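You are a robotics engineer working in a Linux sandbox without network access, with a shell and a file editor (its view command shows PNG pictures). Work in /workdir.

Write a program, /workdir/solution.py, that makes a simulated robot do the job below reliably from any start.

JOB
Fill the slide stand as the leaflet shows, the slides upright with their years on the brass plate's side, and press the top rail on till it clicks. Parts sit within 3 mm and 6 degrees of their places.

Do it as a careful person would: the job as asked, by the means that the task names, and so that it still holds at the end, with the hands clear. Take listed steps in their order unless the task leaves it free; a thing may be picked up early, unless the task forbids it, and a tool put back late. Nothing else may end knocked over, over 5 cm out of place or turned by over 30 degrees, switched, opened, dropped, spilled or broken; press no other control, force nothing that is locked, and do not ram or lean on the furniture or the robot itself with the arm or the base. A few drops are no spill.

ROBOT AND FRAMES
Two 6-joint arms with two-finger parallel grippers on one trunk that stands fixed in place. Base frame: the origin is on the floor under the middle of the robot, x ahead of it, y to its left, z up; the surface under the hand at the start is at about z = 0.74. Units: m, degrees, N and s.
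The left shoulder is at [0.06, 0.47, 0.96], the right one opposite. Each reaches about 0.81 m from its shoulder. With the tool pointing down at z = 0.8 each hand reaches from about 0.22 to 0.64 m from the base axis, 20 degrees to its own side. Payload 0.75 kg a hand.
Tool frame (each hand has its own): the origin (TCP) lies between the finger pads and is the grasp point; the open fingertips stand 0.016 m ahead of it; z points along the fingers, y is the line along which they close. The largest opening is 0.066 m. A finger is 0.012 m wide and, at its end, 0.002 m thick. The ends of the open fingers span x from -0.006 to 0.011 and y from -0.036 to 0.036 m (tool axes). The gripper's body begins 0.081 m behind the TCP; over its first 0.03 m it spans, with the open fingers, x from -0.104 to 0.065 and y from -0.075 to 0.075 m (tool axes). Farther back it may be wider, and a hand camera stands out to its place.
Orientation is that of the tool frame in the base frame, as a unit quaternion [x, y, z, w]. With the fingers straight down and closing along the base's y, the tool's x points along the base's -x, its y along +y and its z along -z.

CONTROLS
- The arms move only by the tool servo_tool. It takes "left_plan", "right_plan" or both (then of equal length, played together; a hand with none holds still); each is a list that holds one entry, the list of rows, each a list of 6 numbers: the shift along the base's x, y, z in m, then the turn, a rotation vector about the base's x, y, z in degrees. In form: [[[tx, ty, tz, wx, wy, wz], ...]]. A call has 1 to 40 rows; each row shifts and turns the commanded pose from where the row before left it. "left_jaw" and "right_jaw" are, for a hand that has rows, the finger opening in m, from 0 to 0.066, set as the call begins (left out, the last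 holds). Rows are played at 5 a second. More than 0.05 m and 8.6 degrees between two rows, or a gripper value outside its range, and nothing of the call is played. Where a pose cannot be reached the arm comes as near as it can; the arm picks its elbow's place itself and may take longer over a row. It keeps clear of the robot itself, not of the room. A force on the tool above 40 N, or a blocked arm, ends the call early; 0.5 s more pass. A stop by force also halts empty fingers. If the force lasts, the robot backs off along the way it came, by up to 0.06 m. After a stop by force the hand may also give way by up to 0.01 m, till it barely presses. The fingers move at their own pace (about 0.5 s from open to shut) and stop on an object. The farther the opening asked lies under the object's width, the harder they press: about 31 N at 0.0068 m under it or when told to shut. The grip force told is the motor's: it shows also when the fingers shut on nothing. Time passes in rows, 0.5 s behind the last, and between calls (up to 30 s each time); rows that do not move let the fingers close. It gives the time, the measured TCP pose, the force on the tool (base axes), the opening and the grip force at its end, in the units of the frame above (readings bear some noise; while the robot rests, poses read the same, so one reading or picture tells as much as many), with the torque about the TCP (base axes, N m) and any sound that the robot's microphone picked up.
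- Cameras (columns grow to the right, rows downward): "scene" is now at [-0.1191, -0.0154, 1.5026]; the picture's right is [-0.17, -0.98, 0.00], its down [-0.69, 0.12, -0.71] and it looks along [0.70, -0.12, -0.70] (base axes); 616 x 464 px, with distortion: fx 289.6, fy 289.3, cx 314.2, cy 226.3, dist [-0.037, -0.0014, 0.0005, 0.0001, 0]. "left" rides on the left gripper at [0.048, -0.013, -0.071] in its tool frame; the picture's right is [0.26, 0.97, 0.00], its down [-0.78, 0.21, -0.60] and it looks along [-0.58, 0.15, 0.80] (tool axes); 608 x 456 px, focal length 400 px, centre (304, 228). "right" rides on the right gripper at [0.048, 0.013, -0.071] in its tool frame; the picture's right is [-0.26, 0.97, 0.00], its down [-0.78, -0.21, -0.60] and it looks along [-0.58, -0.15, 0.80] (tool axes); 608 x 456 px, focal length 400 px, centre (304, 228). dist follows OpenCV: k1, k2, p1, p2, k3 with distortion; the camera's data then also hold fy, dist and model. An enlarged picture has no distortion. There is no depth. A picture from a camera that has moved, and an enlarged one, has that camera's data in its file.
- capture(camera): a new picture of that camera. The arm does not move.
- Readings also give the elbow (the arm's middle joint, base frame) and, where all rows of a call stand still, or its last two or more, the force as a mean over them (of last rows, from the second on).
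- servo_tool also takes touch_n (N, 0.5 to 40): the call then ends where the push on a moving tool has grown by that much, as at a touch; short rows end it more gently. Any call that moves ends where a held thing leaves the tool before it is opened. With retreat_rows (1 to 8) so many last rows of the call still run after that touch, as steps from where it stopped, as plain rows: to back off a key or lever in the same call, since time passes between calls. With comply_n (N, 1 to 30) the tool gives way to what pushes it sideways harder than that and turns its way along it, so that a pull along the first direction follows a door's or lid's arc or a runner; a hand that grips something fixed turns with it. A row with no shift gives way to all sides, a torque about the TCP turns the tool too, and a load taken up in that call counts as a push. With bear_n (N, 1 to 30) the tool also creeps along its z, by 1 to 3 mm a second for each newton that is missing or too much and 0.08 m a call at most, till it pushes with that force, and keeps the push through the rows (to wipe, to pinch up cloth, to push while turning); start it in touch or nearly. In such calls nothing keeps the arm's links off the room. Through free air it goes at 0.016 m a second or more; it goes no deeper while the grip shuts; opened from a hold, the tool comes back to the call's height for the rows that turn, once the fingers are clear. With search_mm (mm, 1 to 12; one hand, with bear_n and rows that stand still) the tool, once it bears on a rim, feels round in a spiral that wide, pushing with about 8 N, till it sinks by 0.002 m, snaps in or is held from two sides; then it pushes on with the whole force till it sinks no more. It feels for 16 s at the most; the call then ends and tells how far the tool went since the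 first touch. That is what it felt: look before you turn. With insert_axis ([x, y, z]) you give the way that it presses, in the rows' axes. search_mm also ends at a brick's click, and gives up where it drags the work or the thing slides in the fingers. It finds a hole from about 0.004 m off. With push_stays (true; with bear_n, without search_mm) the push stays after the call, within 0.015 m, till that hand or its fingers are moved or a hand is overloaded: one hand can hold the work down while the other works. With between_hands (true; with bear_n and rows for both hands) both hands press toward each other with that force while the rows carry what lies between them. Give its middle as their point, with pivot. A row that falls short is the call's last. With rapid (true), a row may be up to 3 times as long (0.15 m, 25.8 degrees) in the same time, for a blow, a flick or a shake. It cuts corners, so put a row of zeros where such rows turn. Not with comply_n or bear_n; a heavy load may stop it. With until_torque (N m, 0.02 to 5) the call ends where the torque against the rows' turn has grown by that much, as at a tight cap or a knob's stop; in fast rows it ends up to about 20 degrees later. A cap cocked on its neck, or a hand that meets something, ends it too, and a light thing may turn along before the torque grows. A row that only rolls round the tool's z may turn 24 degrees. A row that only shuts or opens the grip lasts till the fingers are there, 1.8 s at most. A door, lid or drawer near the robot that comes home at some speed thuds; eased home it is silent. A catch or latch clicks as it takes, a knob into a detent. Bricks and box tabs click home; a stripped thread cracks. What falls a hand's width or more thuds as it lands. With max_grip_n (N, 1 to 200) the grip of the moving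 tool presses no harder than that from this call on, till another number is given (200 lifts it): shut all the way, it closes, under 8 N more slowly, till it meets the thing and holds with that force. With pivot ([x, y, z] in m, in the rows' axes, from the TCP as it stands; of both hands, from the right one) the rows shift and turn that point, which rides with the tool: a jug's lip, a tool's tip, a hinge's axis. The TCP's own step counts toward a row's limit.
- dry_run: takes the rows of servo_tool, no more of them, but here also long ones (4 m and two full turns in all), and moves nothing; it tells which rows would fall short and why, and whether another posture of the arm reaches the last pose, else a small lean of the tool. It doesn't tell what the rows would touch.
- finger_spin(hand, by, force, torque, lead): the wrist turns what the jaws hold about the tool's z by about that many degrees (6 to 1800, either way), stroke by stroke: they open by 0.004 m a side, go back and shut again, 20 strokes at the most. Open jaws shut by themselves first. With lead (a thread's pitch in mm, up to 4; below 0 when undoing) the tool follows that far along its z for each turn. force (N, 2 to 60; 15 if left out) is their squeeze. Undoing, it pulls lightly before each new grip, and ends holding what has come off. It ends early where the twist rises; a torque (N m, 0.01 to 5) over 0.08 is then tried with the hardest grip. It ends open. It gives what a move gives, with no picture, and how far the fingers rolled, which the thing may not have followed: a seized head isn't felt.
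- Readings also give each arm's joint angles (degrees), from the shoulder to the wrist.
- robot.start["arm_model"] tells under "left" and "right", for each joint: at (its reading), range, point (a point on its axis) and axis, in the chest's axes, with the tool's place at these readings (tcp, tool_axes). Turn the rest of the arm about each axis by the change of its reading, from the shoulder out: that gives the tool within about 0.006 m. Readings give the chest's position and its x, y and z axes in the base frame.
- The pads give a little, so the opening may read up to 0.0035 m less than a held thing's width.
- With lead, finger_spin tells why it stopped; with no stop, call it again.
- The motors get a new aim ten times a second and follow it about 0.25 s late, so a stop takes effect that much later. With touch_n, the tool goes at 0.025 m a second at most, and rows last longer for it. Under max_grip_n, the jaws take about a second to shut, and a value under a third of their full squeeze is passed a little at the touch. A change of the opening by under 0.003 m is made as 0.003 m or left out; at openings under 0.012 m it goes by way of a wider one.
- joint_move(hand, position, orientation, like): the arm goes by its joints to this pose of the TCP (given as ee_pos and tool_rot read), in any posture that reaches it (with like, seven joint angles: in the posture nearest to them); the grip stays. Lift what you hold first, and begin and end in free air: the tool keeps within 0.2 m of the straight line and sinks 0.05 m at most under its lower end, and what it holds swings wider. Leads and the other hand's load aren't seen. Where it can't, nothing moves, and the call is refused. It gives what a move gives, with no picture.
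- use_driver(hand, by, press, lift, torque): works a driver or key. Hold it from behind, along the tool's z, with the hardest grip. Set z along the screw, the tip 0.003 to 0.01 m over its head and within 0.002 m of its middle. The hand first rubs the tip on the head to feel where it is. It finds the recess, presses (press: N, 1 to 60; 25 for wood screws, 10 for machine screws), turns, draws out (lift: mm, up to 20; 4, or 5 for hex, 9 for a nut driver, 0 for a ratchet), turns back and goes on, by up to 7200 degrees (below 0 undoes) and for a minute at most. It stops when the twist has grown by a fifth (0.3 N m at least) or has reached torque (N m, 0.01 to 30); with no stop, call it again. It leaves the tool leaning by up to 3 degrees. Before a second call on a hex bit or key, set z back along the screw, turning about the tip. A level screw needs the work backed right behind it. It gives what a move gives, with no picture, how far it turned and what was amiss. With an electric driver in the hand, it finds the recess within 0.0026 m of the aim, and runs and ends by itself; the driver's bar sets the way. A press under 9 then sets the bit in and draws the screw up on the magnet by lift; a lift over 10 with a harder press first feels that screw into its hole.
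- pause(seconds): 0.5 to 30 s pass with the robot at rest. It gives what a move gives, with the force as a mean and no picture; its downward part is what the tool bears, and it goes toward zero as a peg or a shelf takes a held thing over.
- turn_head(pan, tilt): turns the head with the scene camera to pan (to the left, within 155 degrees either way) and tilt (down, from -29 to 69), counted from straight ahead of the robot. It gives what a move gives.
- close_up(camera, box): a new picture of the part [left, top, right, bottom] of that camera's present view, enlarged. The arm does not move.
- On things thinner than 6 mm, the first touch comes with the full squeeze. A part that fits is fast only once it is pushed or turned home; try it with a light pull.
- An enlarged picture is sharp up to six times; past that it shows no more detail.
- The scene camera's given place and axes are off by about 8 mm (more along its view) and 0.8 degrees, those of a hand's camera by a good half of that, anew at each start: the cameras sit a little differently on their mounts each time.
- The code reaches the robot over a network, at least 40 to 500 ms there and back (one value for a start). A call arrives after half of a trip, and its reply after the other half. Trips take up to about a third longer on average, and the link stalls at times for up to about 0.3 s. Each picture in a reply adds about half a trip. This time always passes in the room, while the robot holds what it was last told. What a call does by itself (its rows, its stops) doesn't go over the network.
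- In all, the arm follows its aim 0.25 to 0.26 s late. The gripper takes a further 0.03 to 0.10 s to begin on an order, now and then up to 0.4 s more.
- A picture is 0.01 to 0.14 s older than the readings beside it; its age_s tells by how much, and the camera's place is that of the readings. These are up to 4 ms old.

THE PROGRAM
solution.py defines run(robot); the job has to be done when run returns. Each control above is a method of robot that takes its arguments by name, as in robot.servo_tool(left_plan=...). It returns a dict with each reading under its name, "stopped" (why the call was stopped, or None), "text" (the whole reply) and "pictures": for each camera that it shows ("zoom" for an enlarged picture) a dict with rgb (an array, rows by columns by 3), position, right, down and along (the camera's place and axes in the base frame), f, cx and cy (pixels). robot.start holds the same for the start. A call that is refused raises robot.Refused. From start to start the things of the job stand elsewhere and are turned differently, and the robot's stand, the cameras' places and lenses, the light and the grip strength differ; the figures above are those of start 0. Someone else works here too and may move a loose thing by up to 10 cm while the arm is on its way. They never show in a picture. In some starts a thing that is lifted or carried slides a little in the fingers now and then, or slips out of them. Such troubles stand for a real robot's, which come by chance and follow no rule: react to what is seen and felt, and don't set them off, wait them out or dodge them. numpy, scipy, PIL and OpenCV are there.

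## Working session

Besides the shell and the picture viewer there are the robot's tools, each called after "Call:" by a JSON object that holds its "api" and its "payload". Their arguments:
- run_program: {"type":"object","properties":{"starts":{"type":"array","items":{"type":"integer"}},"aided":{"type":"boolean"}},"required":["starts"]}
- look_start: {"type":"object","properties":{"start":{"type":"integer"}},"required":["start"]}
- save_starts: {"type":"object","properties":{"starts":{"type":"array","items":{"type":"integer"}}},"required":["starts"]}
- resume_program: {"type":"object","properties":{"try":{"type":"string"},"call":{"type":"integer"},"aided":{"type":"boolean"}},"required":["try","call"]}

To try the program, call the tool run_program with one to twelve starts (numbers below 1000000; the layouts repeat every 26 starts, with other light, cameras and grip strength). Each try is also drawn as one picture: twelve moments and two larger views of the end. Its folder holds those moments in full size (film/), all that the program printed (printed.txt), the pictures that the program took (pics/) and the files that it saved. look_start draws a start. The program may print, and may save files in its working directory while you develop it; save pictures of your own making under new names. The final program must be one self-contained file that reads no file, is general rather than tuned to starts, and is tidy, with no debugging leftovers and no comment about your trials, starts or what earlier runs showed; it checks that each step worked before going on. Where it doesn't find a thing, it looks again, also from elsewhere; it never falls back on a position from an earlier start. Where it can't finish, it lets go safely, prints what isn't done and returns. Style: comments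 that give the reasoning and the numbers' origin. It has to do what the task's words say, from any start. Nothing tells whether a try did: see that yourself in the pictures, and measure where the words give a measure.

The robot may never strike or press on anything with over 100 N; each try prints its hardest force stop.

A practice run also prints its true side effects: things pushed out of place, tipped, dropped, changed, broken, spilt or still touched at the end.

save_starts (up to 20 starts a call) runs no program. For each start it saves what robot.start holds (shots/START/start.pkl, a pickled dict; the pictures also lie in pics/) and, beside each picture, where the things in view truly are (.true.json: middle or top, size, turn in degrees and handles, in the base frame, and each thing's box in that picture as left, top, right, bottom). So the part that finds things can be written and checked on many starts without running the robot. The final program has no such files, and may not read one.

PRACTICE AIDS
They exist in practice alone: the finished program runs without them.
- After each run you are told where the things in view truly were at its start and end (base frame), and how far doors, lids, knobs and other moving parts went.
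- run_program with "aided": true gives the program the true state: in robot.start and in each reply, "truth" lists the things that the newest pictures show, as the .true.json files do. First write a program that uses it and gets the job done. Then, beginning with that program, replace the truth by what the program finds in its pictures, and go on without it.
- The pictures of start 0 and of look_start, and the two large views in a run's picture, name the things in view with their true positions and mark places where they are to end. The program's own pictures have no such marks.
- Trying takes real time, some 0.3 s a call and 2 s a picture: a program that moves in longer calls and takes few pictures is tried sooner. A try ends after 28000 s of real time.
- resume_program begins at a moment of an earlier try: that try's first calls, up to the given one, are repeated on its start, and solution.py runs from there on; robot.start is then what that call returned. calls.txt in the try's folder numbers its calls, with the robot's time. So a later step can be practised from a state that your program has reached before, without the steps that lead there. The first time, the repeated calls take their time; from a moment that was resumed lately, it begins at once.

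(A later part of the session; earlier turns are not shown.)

View /workdir/runs/023_start126/film.png

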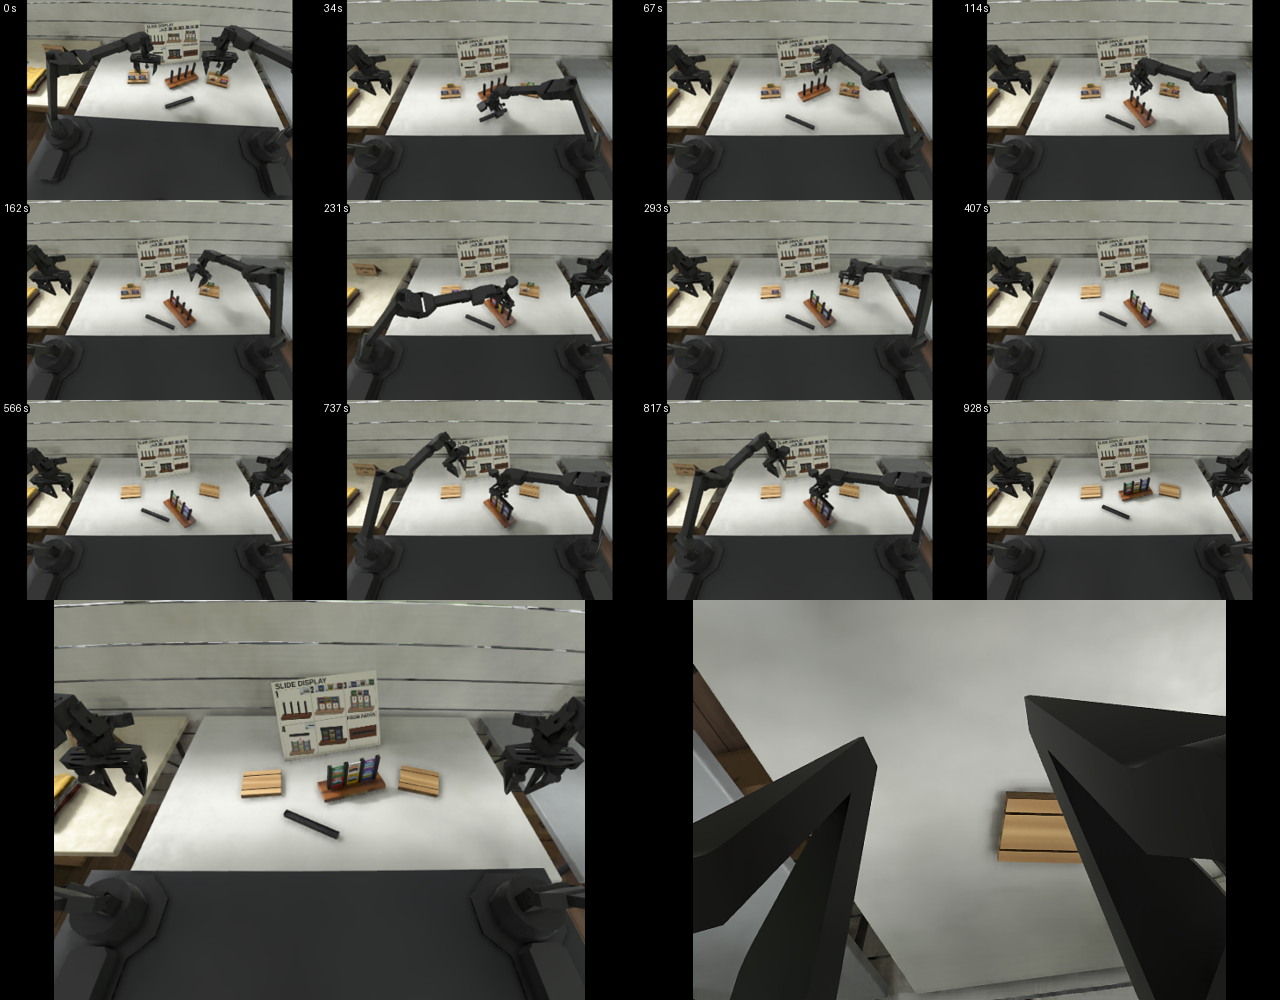

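```bash
cd /workdir; ls; wc -l src/*; cat src/a_geom.py src/b_vis.py
```

```text
__pycache__
dev
pics
runs
shots
solution.py
src
start0
  166 src/a_geom.py
  304 src/b_vis.py
  338 src/c_arm.py
  138 src/d_plan.py
  186 src/e_scene.py
  599 src/f_job.py
 1731 total
import itertools
import re
from functools import partial

import cv2
import numpy as np
from scipy.ndimage import uniform_filter1d
from scipy.optimize import linear_sum_assignment
from scipy.sparse import coo_matrix
from scipy.sparse.csgraph import dijkstra
from scipy.spatial import ConvexHull
from scipy.spatial.transform import Rotation

# --------------------------------------------------------------------------------------
# Poses (4 x 4 matrices, metres)
# --------------------------------------------------------------------------------------
inv = np.linalg.inv
norm = np.linalg.norm
UP = np.array([0.0, 0.0, 1.0])
DOWN = np.diag([-1.0, 1.0, -1.0])       # tool axes with the fingers straight down


def pose(R=np.eye(3), p=(0, 0, 0)):
    T = np.eye(4)
    T[:3, :3], T[:3, 3] = R, p
    return T


def shift(x=0.0, y=0.0, z=0.0):
    return pose(p=(x, y, z))


def turn(axis, degrees):
    c, s = np.cos(np.radians(degrees)), np.sin(np.radians(degrees))
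    i, j = {"x": (1, 2), "y": (2, 0), "z": (0, 1)}[axis]
    T = np.eye(4)
    T[i, i], T[i, j], T[j, i], T[j, j] = c, -s, s, c
    return T


def carry(T, points):
    return np.asarray(points) @ T[:3, :3].T + T[:3, 3]


def gap(A, B):
    """The shift (m) and turn (rad), in base axes, that take pose B to pose A."""
    return np.r_[A[:3, 3] - B[:3, 3], Rotation.from_matrix(A[:3, :3] @ B[:3, :3].T).as_rotvec()]


def nudge(T, d):
    """Pose T shifted by d[:3] and turned about its own origin by d[3:], in base axes."""
    return pose(Rotation.from_rotvec(d[3:]).as_matrix() @ T[:3, :3], T[:3, 3] + d[:3])


def yaw_of(T):
    return np.degrees(np.arctan2(T[..., 1, 0], T[..., 0, 0]))


def lean_of(T):
    return np.degrees(np.arccos(np.clip(T[2, 2], -1, 1)))


def wrap(degrees):
    return (degrees + 180) % 360 - 180


def on_table(x, y, yaw):
    """The pose of something that lies on the table; arrays give an array of poses."""
    x, y, yaw = np.broadcast_arrays(x, y, np.radians(yaw))
    T = np.tile(shift(z=TABLE), x.shape + (1, 1))
    T[..., 0, 0], T[..., 0, 1], T[..., 0, 3] = np.cos(yaw), -np.sin(yaw), x
    T[..., 1, 0], T[..., 1, 1], T[..., 1, 3] = np.sin(yaw), np.cos(yaw), y
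    return T


def flattened(T):
    return on_table(T[0, 3], T[1, 3], yaw_of(T))


def spread(mm, degrees):
    """Six standard deviations (m, rad) from one or three each in mm and in degrees."""
    return np.r_[np.ones(3) * mm / 1000, np.ones(3) * np.radians(degrees)]


# --------------------------------------------------------------------------------------
# The things, as unions of convex parts. Sizes were measured in enlarged pictures.
# --------------------------------------------------------------------------------------
TABLE = 0.74
BASE_TOP = 0.0217       # stand: top of the wooden base; origin under its middle, x along the
POST_TOP = 0.132        # row of posts, the brass plate on the -y side
PITCH = 0.0592          # from post to post
SIDE = 0.05             # slide: a square 3 mm thick; origin in its middle, the year on -y
RAIL_TOP = 0.019        # rail: 200 x 21 mm, origin under its middle, open side down
RAIL_SKIRT = 0.0065     # so far the rail comes down over the posts; the last 2 mm take a push


class Part:
    """A convex solid with its faces (planes) and edges (two corners, two faces)."""

    def __init__(self, corners, stuff):
        self.corners, self.stuff = np.array(corners, float), stuff
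        hull = ConvexHull(self.corners)
        planes, face = [], []
        for eq in hull.equations:
            same = [i for i, q in enumerate(planes) if np.abs(eq - q).max() < 1e-6]
            face.append(same[0] if same else len(planes))
            if not same:
                planes.append(eq)
        self.planes = np.array(planes)
        self.edges = np.array([[*np.delete(tri, k), face[i], face[near[k]]]
                               for i, (tri, near) in enumerate(zip(hull.simplices, hull.neighbors))
                               for k in range(3) if near[k] > i and face[near[k]] != face[i]])

    def hit(self, origin, rays):
        """How many ray lengths it is to the part, per ray (inf for a miss)."""
        slope = rays @ self.planes[:, :3].T
        slope[np.abs(slope) < 1e-12] = 1e-12
        t = -(self.planes[:, :3] @ origin + self.planes[:, 3]) / slope
        enter = np.where(slope < 0, t, -np.inf).max(1)
        leave = np.where(slope > 0, t, np.inf).min(1)
        return np.where((enter < leave) & (leave > 0), enter, np.inf)


def block(x, y, z, stuff, radius=0.0):
    """A box of half sizes x and y between the heights z; bevels stand in for rounded edges."""
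    cuts = radius * 0.586 * (1 - np.eye(3)) if radius else [(0, 0, 0)]
    y = y if isinstance(y, tuple) else (-y, y)
    return Part([(sx * (x - c[0]), Y - sy * c[1], Z - sz * c[2]) for sx in (-1, 1)
                 for sy, Y in zip((-1, 1), y) for sz, Z in zip((-1, 1), z) for c in cuts], stuff)


def stand_parts():
    parts = [block(0.12, 0.0448, (0.001, BASE_TOP), "wood", 0.0032)]
    for x in PITCH * np.array([-1.5, -0.5, 0.5, 1.5]):
        # An H in section: two cheeks 4 mm apart that flare to 8.4 mm, and a tapered web.
        cheek = [(0.002, BASE_TOP), (0.006, BASE_TOP), (0.006, POST_TOP), (0.0042, POST_TOP),
                 (0.002, POST_TOP - 0.0057)]
        web = [(0.0039, BASE_TOP), (0.0039, POST_TOP - 0.004), (0.0018, POST_TOP)]
        for s in (-1, 1):
            parts.append(Part([(x + a, s * y, z) for a in (-0.0069, 0.0069) for y, z in cheek], "black"))
        parts.append(Part([(x + s * w, y, z) for s in (-1, 1) for y in (-0.002, 0.002) for w, z in web], "black"))
    return parts


def finger_parts(opening):
    """The two fingers in the tool frame: wedges from the tip to 64 mm behind the TCP."""
    tip = np.array([(x, y, 0.0168) for x in (-0.0018, 0.0082) for y in (0.0, 0.0017)])
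    mid = np.array([(x, y, -0.02) for x in (-0.0148, 0.01555) for y in (0.0035, 0.0179)])
    wedge = np.vstack([tip, tip + 2.2 * (mid - tip)]) + [0, opening / 2, 0]
    return [Part(wedge * [1, s, 1], "finger") for s in (-1, 1)]


def slide_parts(colour):
    """The frame, and on each face the 35 x 23 mm picture, whose rim shows on any background."""
    return [block(SIDE / 2, 0.0015, (-SIDE / 2, SIDE / 2), colour)] + [
        block(0.0174, y, (-0.0113, 0.0114), "not " + colour) for y in ((-0.0016, -0.0015), (0.0015, 0.0016))]


STAND = stand_parts()
RAIL = [block(0.1, 0.0103, (RAIL_SKIRT, RAIL_TOP), "black", 0.0012), block(0.1, 0.0103, (0, RAIL_SKIRT), "black")]
CAP = shift(z=POST_TOP - RAIL_SKIRT)    # the rail's place on the stand
HOLDER = [block(0.072, y, (0.008, 0.018), "wood") for y in ((-0.06, -0.037), (-0.033, 0.033), (0.037, 0.06))]
HOLDER.append(block(0.072, 0.06, (0, 0.008), "wood"))
SEATS = [shift(x, y, 0.008 + SIDE / 2) for x, y in ((-0.038, -0.035), (0.038, -0.035), (0, 0.035))]
COLOURS = ("red", "yellow", "blue", "green", "white", "purple")
SLIDE = {c: slide_parts(c) for c in COLOURS}


class Thing:
    """Something on the table or in a hand, and where it is believed to be."""

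    def __init__(self, name, parts, T, bulk=()):
        self.name, self.parts, self.T = name, parts, T
        self.bulk = bulk        # boxes to keep the hands out of: half length, half width, height


# --------------------------------------------------------------------------------------
# Seeing: the outline of a model is laid over the picture and pulled onto its edges
# --------------------------------------------------------------------------------------
# Hue of each frame as (log R/G, log B/G) against the white table, from enlarged pictures.
HUE = {"red": (0.95, -0.15), "yellow": (0.22, -1.35), "blue": (-0.35, 0.5),
       "green": (-0.5, -0.45), "purple": (0.32, 0.55), "white": (0.0, 0.0)}
WOOD_HUES = ((0.22, -0.36), (0.5, -0.42))       # the holders and the stand's base


def colour_cast(rgb):
    """The camera's hue for white, from a picture whose brighter half is mostly table."""
    log = np.log(rgb.reshape(-1, 3)[::7] + 6.0)
    light = log.mean(1)
    bright = log[light >= np.percentile(light, 60)]
    return np.median(bright - bright[:, 1:2], axis=0)


class View:
    """One picture, without distortion, and the pose T of its camera."""

    def __init__(self, picture, cast, T=None):
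        rgb, self.f = picture["rgb"], picture["f"]
        self.centre = np.array([picture["cx"], picture["cy"]]) - 0.5    # in array indices
        if picture.get("dist") is not None:
            K = np.array([[self.f, 0, picture["cx"]], [0, picture["fy"], picture["cy"]], [0, 0, 1]])
            square = K.copy()
            square[1, 1] = self.f
            rgb = cv2.undistort(rgb, K, np.asarray(picture["dist"], float), None, square)
        self.T = camera_pose(picture) if T is None else T
        self.size = np.array(rgb.shape[1::-1])
        self.rgb = cv2.GaussianBlur(rgb.astype(np.float32), (0, 0), 0.7)
        log = np.log(cv2.GaussianBlur(self.rgb, (0, 0), 0.7) + 6) - cast.astype(np.float32)
        self.light = log.mean(2)
        self.hue = log[..., [0, 2]] - log[..., 1:2]
        self.free = np.ones(rgb.shape[:2], np.uint8)                    # 0 where hidden
        self.likeness_of, self.edges_of = {}, {}

    def project(self, points):
        c = carry(inv(self.T), points)
        return c[..., :2] / np.maximum(c[..., 2:], 1e-3) * self.f + self.centre

    def rays(self, pixels):
        flat = (np.asarray(pixels, float) - self.centre) / self.f
        return np.concatenate([flat, np.ones_like(flat[..., :1])], -1) @ self.T[:3, :3].T

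    def hide(self, thing, margin=4):
        """Rules out the pixels that a thing in front of all others covers."""
        for part in thing.parts:
            hull = cv2.convexHull(self.project(carry(thing.T, part.corners)).clip(-9e3, 9e3).astype(np.int32))
            cv2.fillConvexPoly(self.free, hull, 0)
            cv2.polylines(self.free, [hull], True, 0, 2 * margin)
        self.edges_of = {}

    def at(self, image, pixels):
        """The image's values at pixels (any shape, ending in column, row)."""
        p = np.asarray(pixels, np.float32).reshape(len(pixels), -1, 2)
        out = cv2.remap(image, p[..., 0], p[..., 1], cv2.INTER_LINEAR, borderMode=cv2.BORDER_REPLICATE)
        return out.reshape(np.shape(pixels)[:-1] + image.shape[2:])

    def shows(self, pixels):
        inside = ((pixels > 3) & (pixels < self.size - 4)).all(-1)
        p = np.where(inside[..., None], pixels, 0).round().astype(int)
        return inside & (self.free[p[..., 1], p[..., 0]] > 0)

    def likeness(self, stuff):
        """An image that is higher on that stuff than around it, by 1 or more at a clear edge."""
        if stuff not in self.likeness_of:
            if stuff in ("black", "finger"):
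                image = -self.light / 0.35 - norm(self.hue, axis=2) / 0.4
            elif stuff.startswith("not "):
                image = -self.likeness(stuff[4:])
            elif stuff == "wood":
                image = (self.hue[..., 0] - self.hue[..., 1]) / 0.25
            else:
                hue = np.float32(HUE[stuff])
                image = -np.minimum(norm(self.hue - hue, axis=2), max(0.7, norm(hue))) / 0.25
                if stuff == "white":
                    image = image + self.light / 0.7
            self.likeness_of[stuff] = image.astype(np.float32)
        return self.likeness_of[stuff]

    def edge_map(self, stuff, direction):
        """At a third of the size: how much each place speaks for (up to 0.65) or against
        (-0.35) an outline of that stuff which faces in one of 16 directions; 0 if hidden."""
        if (stuff, direction) not in self.edges_of:
            w, h = self.size // 3
            small = cv2.resize(self.likeness(stuff)[:3 * h, :3 * w], (w, h), interpolation=cv2.INTER_AREA)
            gx, gy = (cv2.Sobel(small, -1, a, 1 - a) / 4 for a in (1, 0))
            steep = np.hypot(gx, gy) + 1e-6
            angle = direction * np.pi / 8
            facing = np.clip(-(gx * np.cos(angle) + gy * np.sin(angle)) / steep, 0, 1).astype(np.float32)
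            free = cv2.erode(self.free, np.ones((5, 5)))[1:3 * h:3, 1:3 * w:3]
            votes = cv2.GaussianBlur(cv2.dilate(np.minimum(steep, 1) * facing ** 8 * free, None), (3, 3), 0)
            self.edges_of[stuff, direction] = np.pad((votes - 0.35) * free, 2 * SEARCH).astype(np.float32)
        return self.edges_of[stuff, direction]


SEARCH = 45     # thirds of pixels: 7 degrees and 15 mm at 0.15 m make some 130 pixels at worst


def camera_pose(picture):
    axes = np.array([picture["right"], picture["down"], picture["along"]], float).T
    return pose(Rotation.from_matrix(axes).as_matrix(), picture["position"])


def first_hit(view, things, rays):
    """Per ray from the camera: how many ray lengths to the first part, and that part's stuff."""
    best, stuff = np.full(len(rays), np.inf), np.full(len(rays), "", "U10")
    for thing in things:
        back = inv(thing.T)
        origin, local = carry(back, view.T[:3, 3]), rays @ back[:3, :3].T
        for part in thing.parts:
            t = part.hit(origin, local)
            stuff[t < best] = part.stuff
            best = np.minimum(best, t)
    return best, stuff


def outline(view, things, others=(), step=5.0, border=0):
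    """Points on the visible outline of things, every few pixels: their places, the picture
    directions that lead out of the thing there, and their stuff."""
    places, normals, stuffs = [np.zeros((0, 3))], [np.zeros((0, 2))], []
    for thing in things:
        to_camera = inv(view.T) @ thing.T
        eye = inv(to_camera)[:3, 3]
        for part in thing.parts:
            facing = part.planes[:, :3] @ eye + part.planes[:, 3]
            front, corners = facing > 0, carry(to_camera, part.corners)
            # Seen at a glancing angle, a varnished side mirrors the table and has no clear rim.
            glancing = front & (facing < 0.2 * norm(eye)) & (part.planes[:, 2] ** 2 < 0.01) & (part.stuff == "wood")
            for a, b, f, g in part.edges[front[part.edges[:, 2]] != front[part.edges[:, 3]]]:
                A, B = sorted((corners[a], corners[b]), key=lambda c: c[2])
                if B[2] < 0.031 or glancing[f] or glancing[g]:
                    continue
                if A[2] < 0.03:
                    A = A + (B - A) * (0.03 - A[2]) / (B[2] - A[2])
                run = (B[:2] / B[2] - A[:2] / A[2]) * view.f
                # Only the rail's short ends tell where it is; its long edges must not outvote them.
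                spacing = step * (np.clip(norm(B - A) / 0.04, 0.35, 3.5) if thing.parts is RAIL else 1)
                n = min(int(norm(run) / spacing + 0.3), 400)
                if n:
                    s = (np.arange(n)[:, None] + 0.5) / n
                    places.append(A + (B - A) * s * A[2] / (s * A[2] + (1 - s) * B[2]))
                    across = np.cross(A, B)
                    out = -np.sign(across @ corners.mean(0)) * across[:2] / norm(across[:2])
                    normals.append(np.tile(out, (n, 1)))
                    stuffs += [part.stuff] * n
    places, normals, stuffs = carry(view.T, np.vstack(places)), np.vstack(normals), np.array(stuffs, "U10")
    pixels = view.project(places)
    keep = ((pixels > -border) & (pixels < view.size + border)).all(1)
    places, normals, stuffs, pixels = places[keep], normals[keep], stuffs[keep], pixels[keep]
    scene, rays = [*things, *others], places - view.T[:3, 3]
    keep = first_hit(view, scene, rays)[0] > 1 - 0.0005 / norm(rays, axis=1)
    for beside in (1, 3):       # black on black, or wood on wood, makes no edge
        keep &= first_hit(view, scene, view.rays(pixels + beside * normals))[1] != stuffs
    return places[keep], normals[keep], stuffs[keep]


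def edge_offsets(view, pixels, normals, stuffs, reach):
    """How many pixels along its normal the best edge lies from each point (nan for none)."""
    s = np.arange(-reach - 2, reach + 2.1, 0.5)
    line = pixels[:, None] + s[:, None] * normals[:, None]
    along = normals[:, None, ::-1] * [1.5, -1.5]
    colour = sum(view.at(view.rgb, line + k * along) for k in (-1, 0, 1)) / 3
    step = norm(colour[:, 4:] - colour[:, :-4], axis=2)
    drop = np.zeros_like(step)
    for stuff in set(stuffs):
        like = view.at(view.likeness(stuff), line[stuffs == stuff])
        drop[stuffs == stuff] = like[:, :-4] - like[:, 4:]
    drop[stuffs == "white"] = np.maximum(drop[stuffs == "white"], 0.2)      # may be darker than the table
    s, line = s[2:-2], line[:, 2:-2]
    merit = np.minimum(drop, 1.5) * np.exp(-0.5 * (s / reach) ** 2) * (step > 6) * (drop > 0.12) * view.shows(line)
    merit[:, 1:-1] *= (step[:, 1:-1] >= step[:, 2:]) & (step[:, 1:-1] >= step[:, :-2])
    k = merit[:, 1:-1].argmax(1) + 1
    a, b, c = (step[np.arange(len(k)), k + i] for i in (-1, 0, 1))
    offset = s[k] + 0.25 * (a - c) / np.minimum(a - 2 * b + c, -1e-6)       # top of the parabola
    return np.where(merit[np.arange(len(k)), k] > 0, offset, np.nan)


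class Fit:
    """A rigid motion that brings things onto their edges in one or more views. The motion is
    reckoned in `frame`, where `sigma` says how far each of its six parts is expected to go."""

    def __init__(self, views, things, others, frame, sigma, start=np.zeros(6)):
        self.views, self.things, self.others = views, things, others
        self.frame, self.sigma, self.d = frame, sigma, np.array(start)
        self.points = self.agree = 0

    @property
    def motion(self):
        return self.frame @ nudge(np.eye(4), self.d) @ inv(self.frame)

    @property
    def share(self):
        return self.agree / max(self.points, 1)

    @property
    def support(self):
        return self.agree - 0.4 * self.points

    @property
    def score(self):
        return self.support - 1.5 * np.sum((self.d / self.sigma) ** 2)

    def good(self, share=0.5, points=30):
        return self.share >= share and self.agree >= points

    def refine(self, reaches=(6, 4, 3, 2, 2)):
        for reach in reaches:
            moved = [Thing(t.name, t.parts, self.motion @ t.T) for t in self.things]
            rows, offsets, self.points = [np.zeros((0, 6))], [np.zeros(0)], 0
            for view in self.views:
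                places, normals, stuffs = outline(view, moved, self.others)
                pixels = view.project(places)
                shown = view.shows(pixels)
                if shown.any():
                    places, normals, pixels = places[shown], normals[shown], pixels[shown]
                    offsets.append(edge_offsets(view, pixels, normals, stuffs[shown], reach))
                    # pixels along the normal per metre of shift, and per radian of turn
                    depth = carry(inv(view.T), places)[:, 2:]
                    pull = np.c_[normals * view.f, -np.sum(normals * (pixels - view.centre), 1)] / depth
                    pull = pull @ view.T[:3, :3].T @ self.frame[:3, :3]
                    rows.append(np.c_[pull, np.cross(carry(inv(self.frame), places) - self.d[:3], pull)])
                    self.points += len(places)
            J, r = np.vstack(rows), np.concatenate(offsets)
            J, r = J[np.isfinite(r)], r[np.isfinite(r)]
            step, stiff = np.zeros(6), self.sigma ** -2.0
            for width in (reach, reach / 2, reach / 3, reach / 4):      # stray edges count less and less
                weight = 1 / (1 + ((r - J @ step) / width) ** 2) ** 2 / (reach / 2) ** 2
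                step = np.linalg.solve(J.T @ (J * weight[:, None]) + np.diag(stiff), J.T @ (weight * r) - stiff * self.d)
            self.d = gap(nudge(nudge(np.eye(4), self.d), step), np.eye(4))
            self.agree = int(np.sum(np.abs(r - J @ step) < 1.0))
        return self


def fit_near(views, things, others, frame, sigma):
    return Fit(views, things, others, frame, sigma).refine()


def fit_wide(view, things, others, frame, sigma, guesses=60):
    """Like fit_near, for things that may be far from where they are expected: outlines for
    many likely motions are slid over the picture, and the best matches are refined."""
    tried = [Fit([view], things, others, frame, sigma)]
    places, normals, stuffs = outline(view, things, others, step=7.0, border=60)
    if len(places) > 5:
        pick = np.linspace(0, len(places) - 1, min(len(places), 170)).astype(int)
        places, normals, stuffs = places[pick], normals[pick], stuffs[pick]
        maps = [view.edge_map(s, int(round(np.arctan2(n[1], n[0]) * 8 / np.pi)) % 16) for s, n in zip(stuffs, normals)]
        near = view.shows(view.project(places))
        middle = places[near if near.sum() > 5 else slice(None)].mean(0)

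        def seen(d, points):
            return view.project(carry(frame @ nudge(np.eye(4), d) @ inv(frame), points))

        # The likeliest motion for a given shift of the middle in the picture.
        J = np.array([seen(1e-4 * e, middle) - seen(np.zeros(6), middle) for e in np.eye(6)]).T * 1e4
        scatter = inv(J * sigma ** 2 @ J.T + np.eye(2))
        explain = (J * sigma ** 2).T @ scatter
        slid = 3.0 * (np.indices((2 * SEARCH + 1,) * 2)[::-1].transpose(1, 2, 0) - SEARCH)
        unlikely = np.einsum("yxi,ij,yxj->yx", slid, scatter, slid)
        limit = np.array(maps[0].shape[::-1]) - 2 * SEARCH - 1
        rng, found = np.random.default_rng(0), []
        for k in range(guesses):
            # Later guesses stay close to the best ones so far.
            around = sorted(found, key=lambda f: -f[0])[k % 4][1] if k >= guesses // 2 else np.zeros(6)
            d = rng.normal(size=6) * sigma * (0 if k == 0 else 0.5 if k >= guesses // 2 else 1)
            d = around + d - explain @ (J @ d)
            cells = ((seen(d, places) - 1) / 3).round().astype(int) + SEARCH
            votes = -0.7 * np.einsum("yxi,ij,yxj->yx", slid + J @ d, scatter, slid + J @ d) if k else -0.7 * unlikely
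            for image, (x, y) in zip(maps, cells):
                if 0 <= x <= limit[0] and 0 <= y <= limit[1]:
                    votes = votes + image[y:y + 2 * SEARCH + 1, x:x + 2 * SEARCH + 1]
            best = np.unravel_index(votes.argmax(), votes.shape)
            found.append((votes[best], d + explain @ slid[best]))
        for _, d in sorted(found, key=lambda f: -f[0]):
            if len(tried) < 5 and all(np.abs(seen(d, places) - seen(t.d, places)).max() > 9 for t in tried[1:]):
                tried.append(Fit([view], things, others, frame, sigma, d))
    return max((fit.refine((10, 7, 4, 3)) for fit in tried), key=lambda fit: fit.score).refine((3, 2, 2))


def slid_along(fit, bar):
    """The long edges of a bar fit anywhere along its length, and almost as well nearer to a camera
    or farther from it. Each of these ways is tried for a better fit of the ends."""
    for way in [bar[:3, 0]] + [bar[:3, 3] - view.T[:3, 3] for view in fit.views]:
        step = np.r_[fit.frame[:3, :3].T @ way / norm(way), 0, 0, 0]
        fit = max([fit] + [Fit(fit.views, fit.things, fit.others, fit.frame, fit.sigma, fit.d + step * s).refine((6, 4, 3, 2, 2))
                           for s in (-0.016, -0.008, 0, 0.008, 0.016)], key=lambda f: f.score)
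    return fit


def fit_either(view, things, others, frame, near, far):
    """The near fit if it is convincing, else the better of it and the wide one."""
    fit = fit_near([view], things, others, frame, near)
    return fit if fit.good(0.78) else max(fit, fit_wide(view, things, others, frame, far), key=lambda f: f.score)
```

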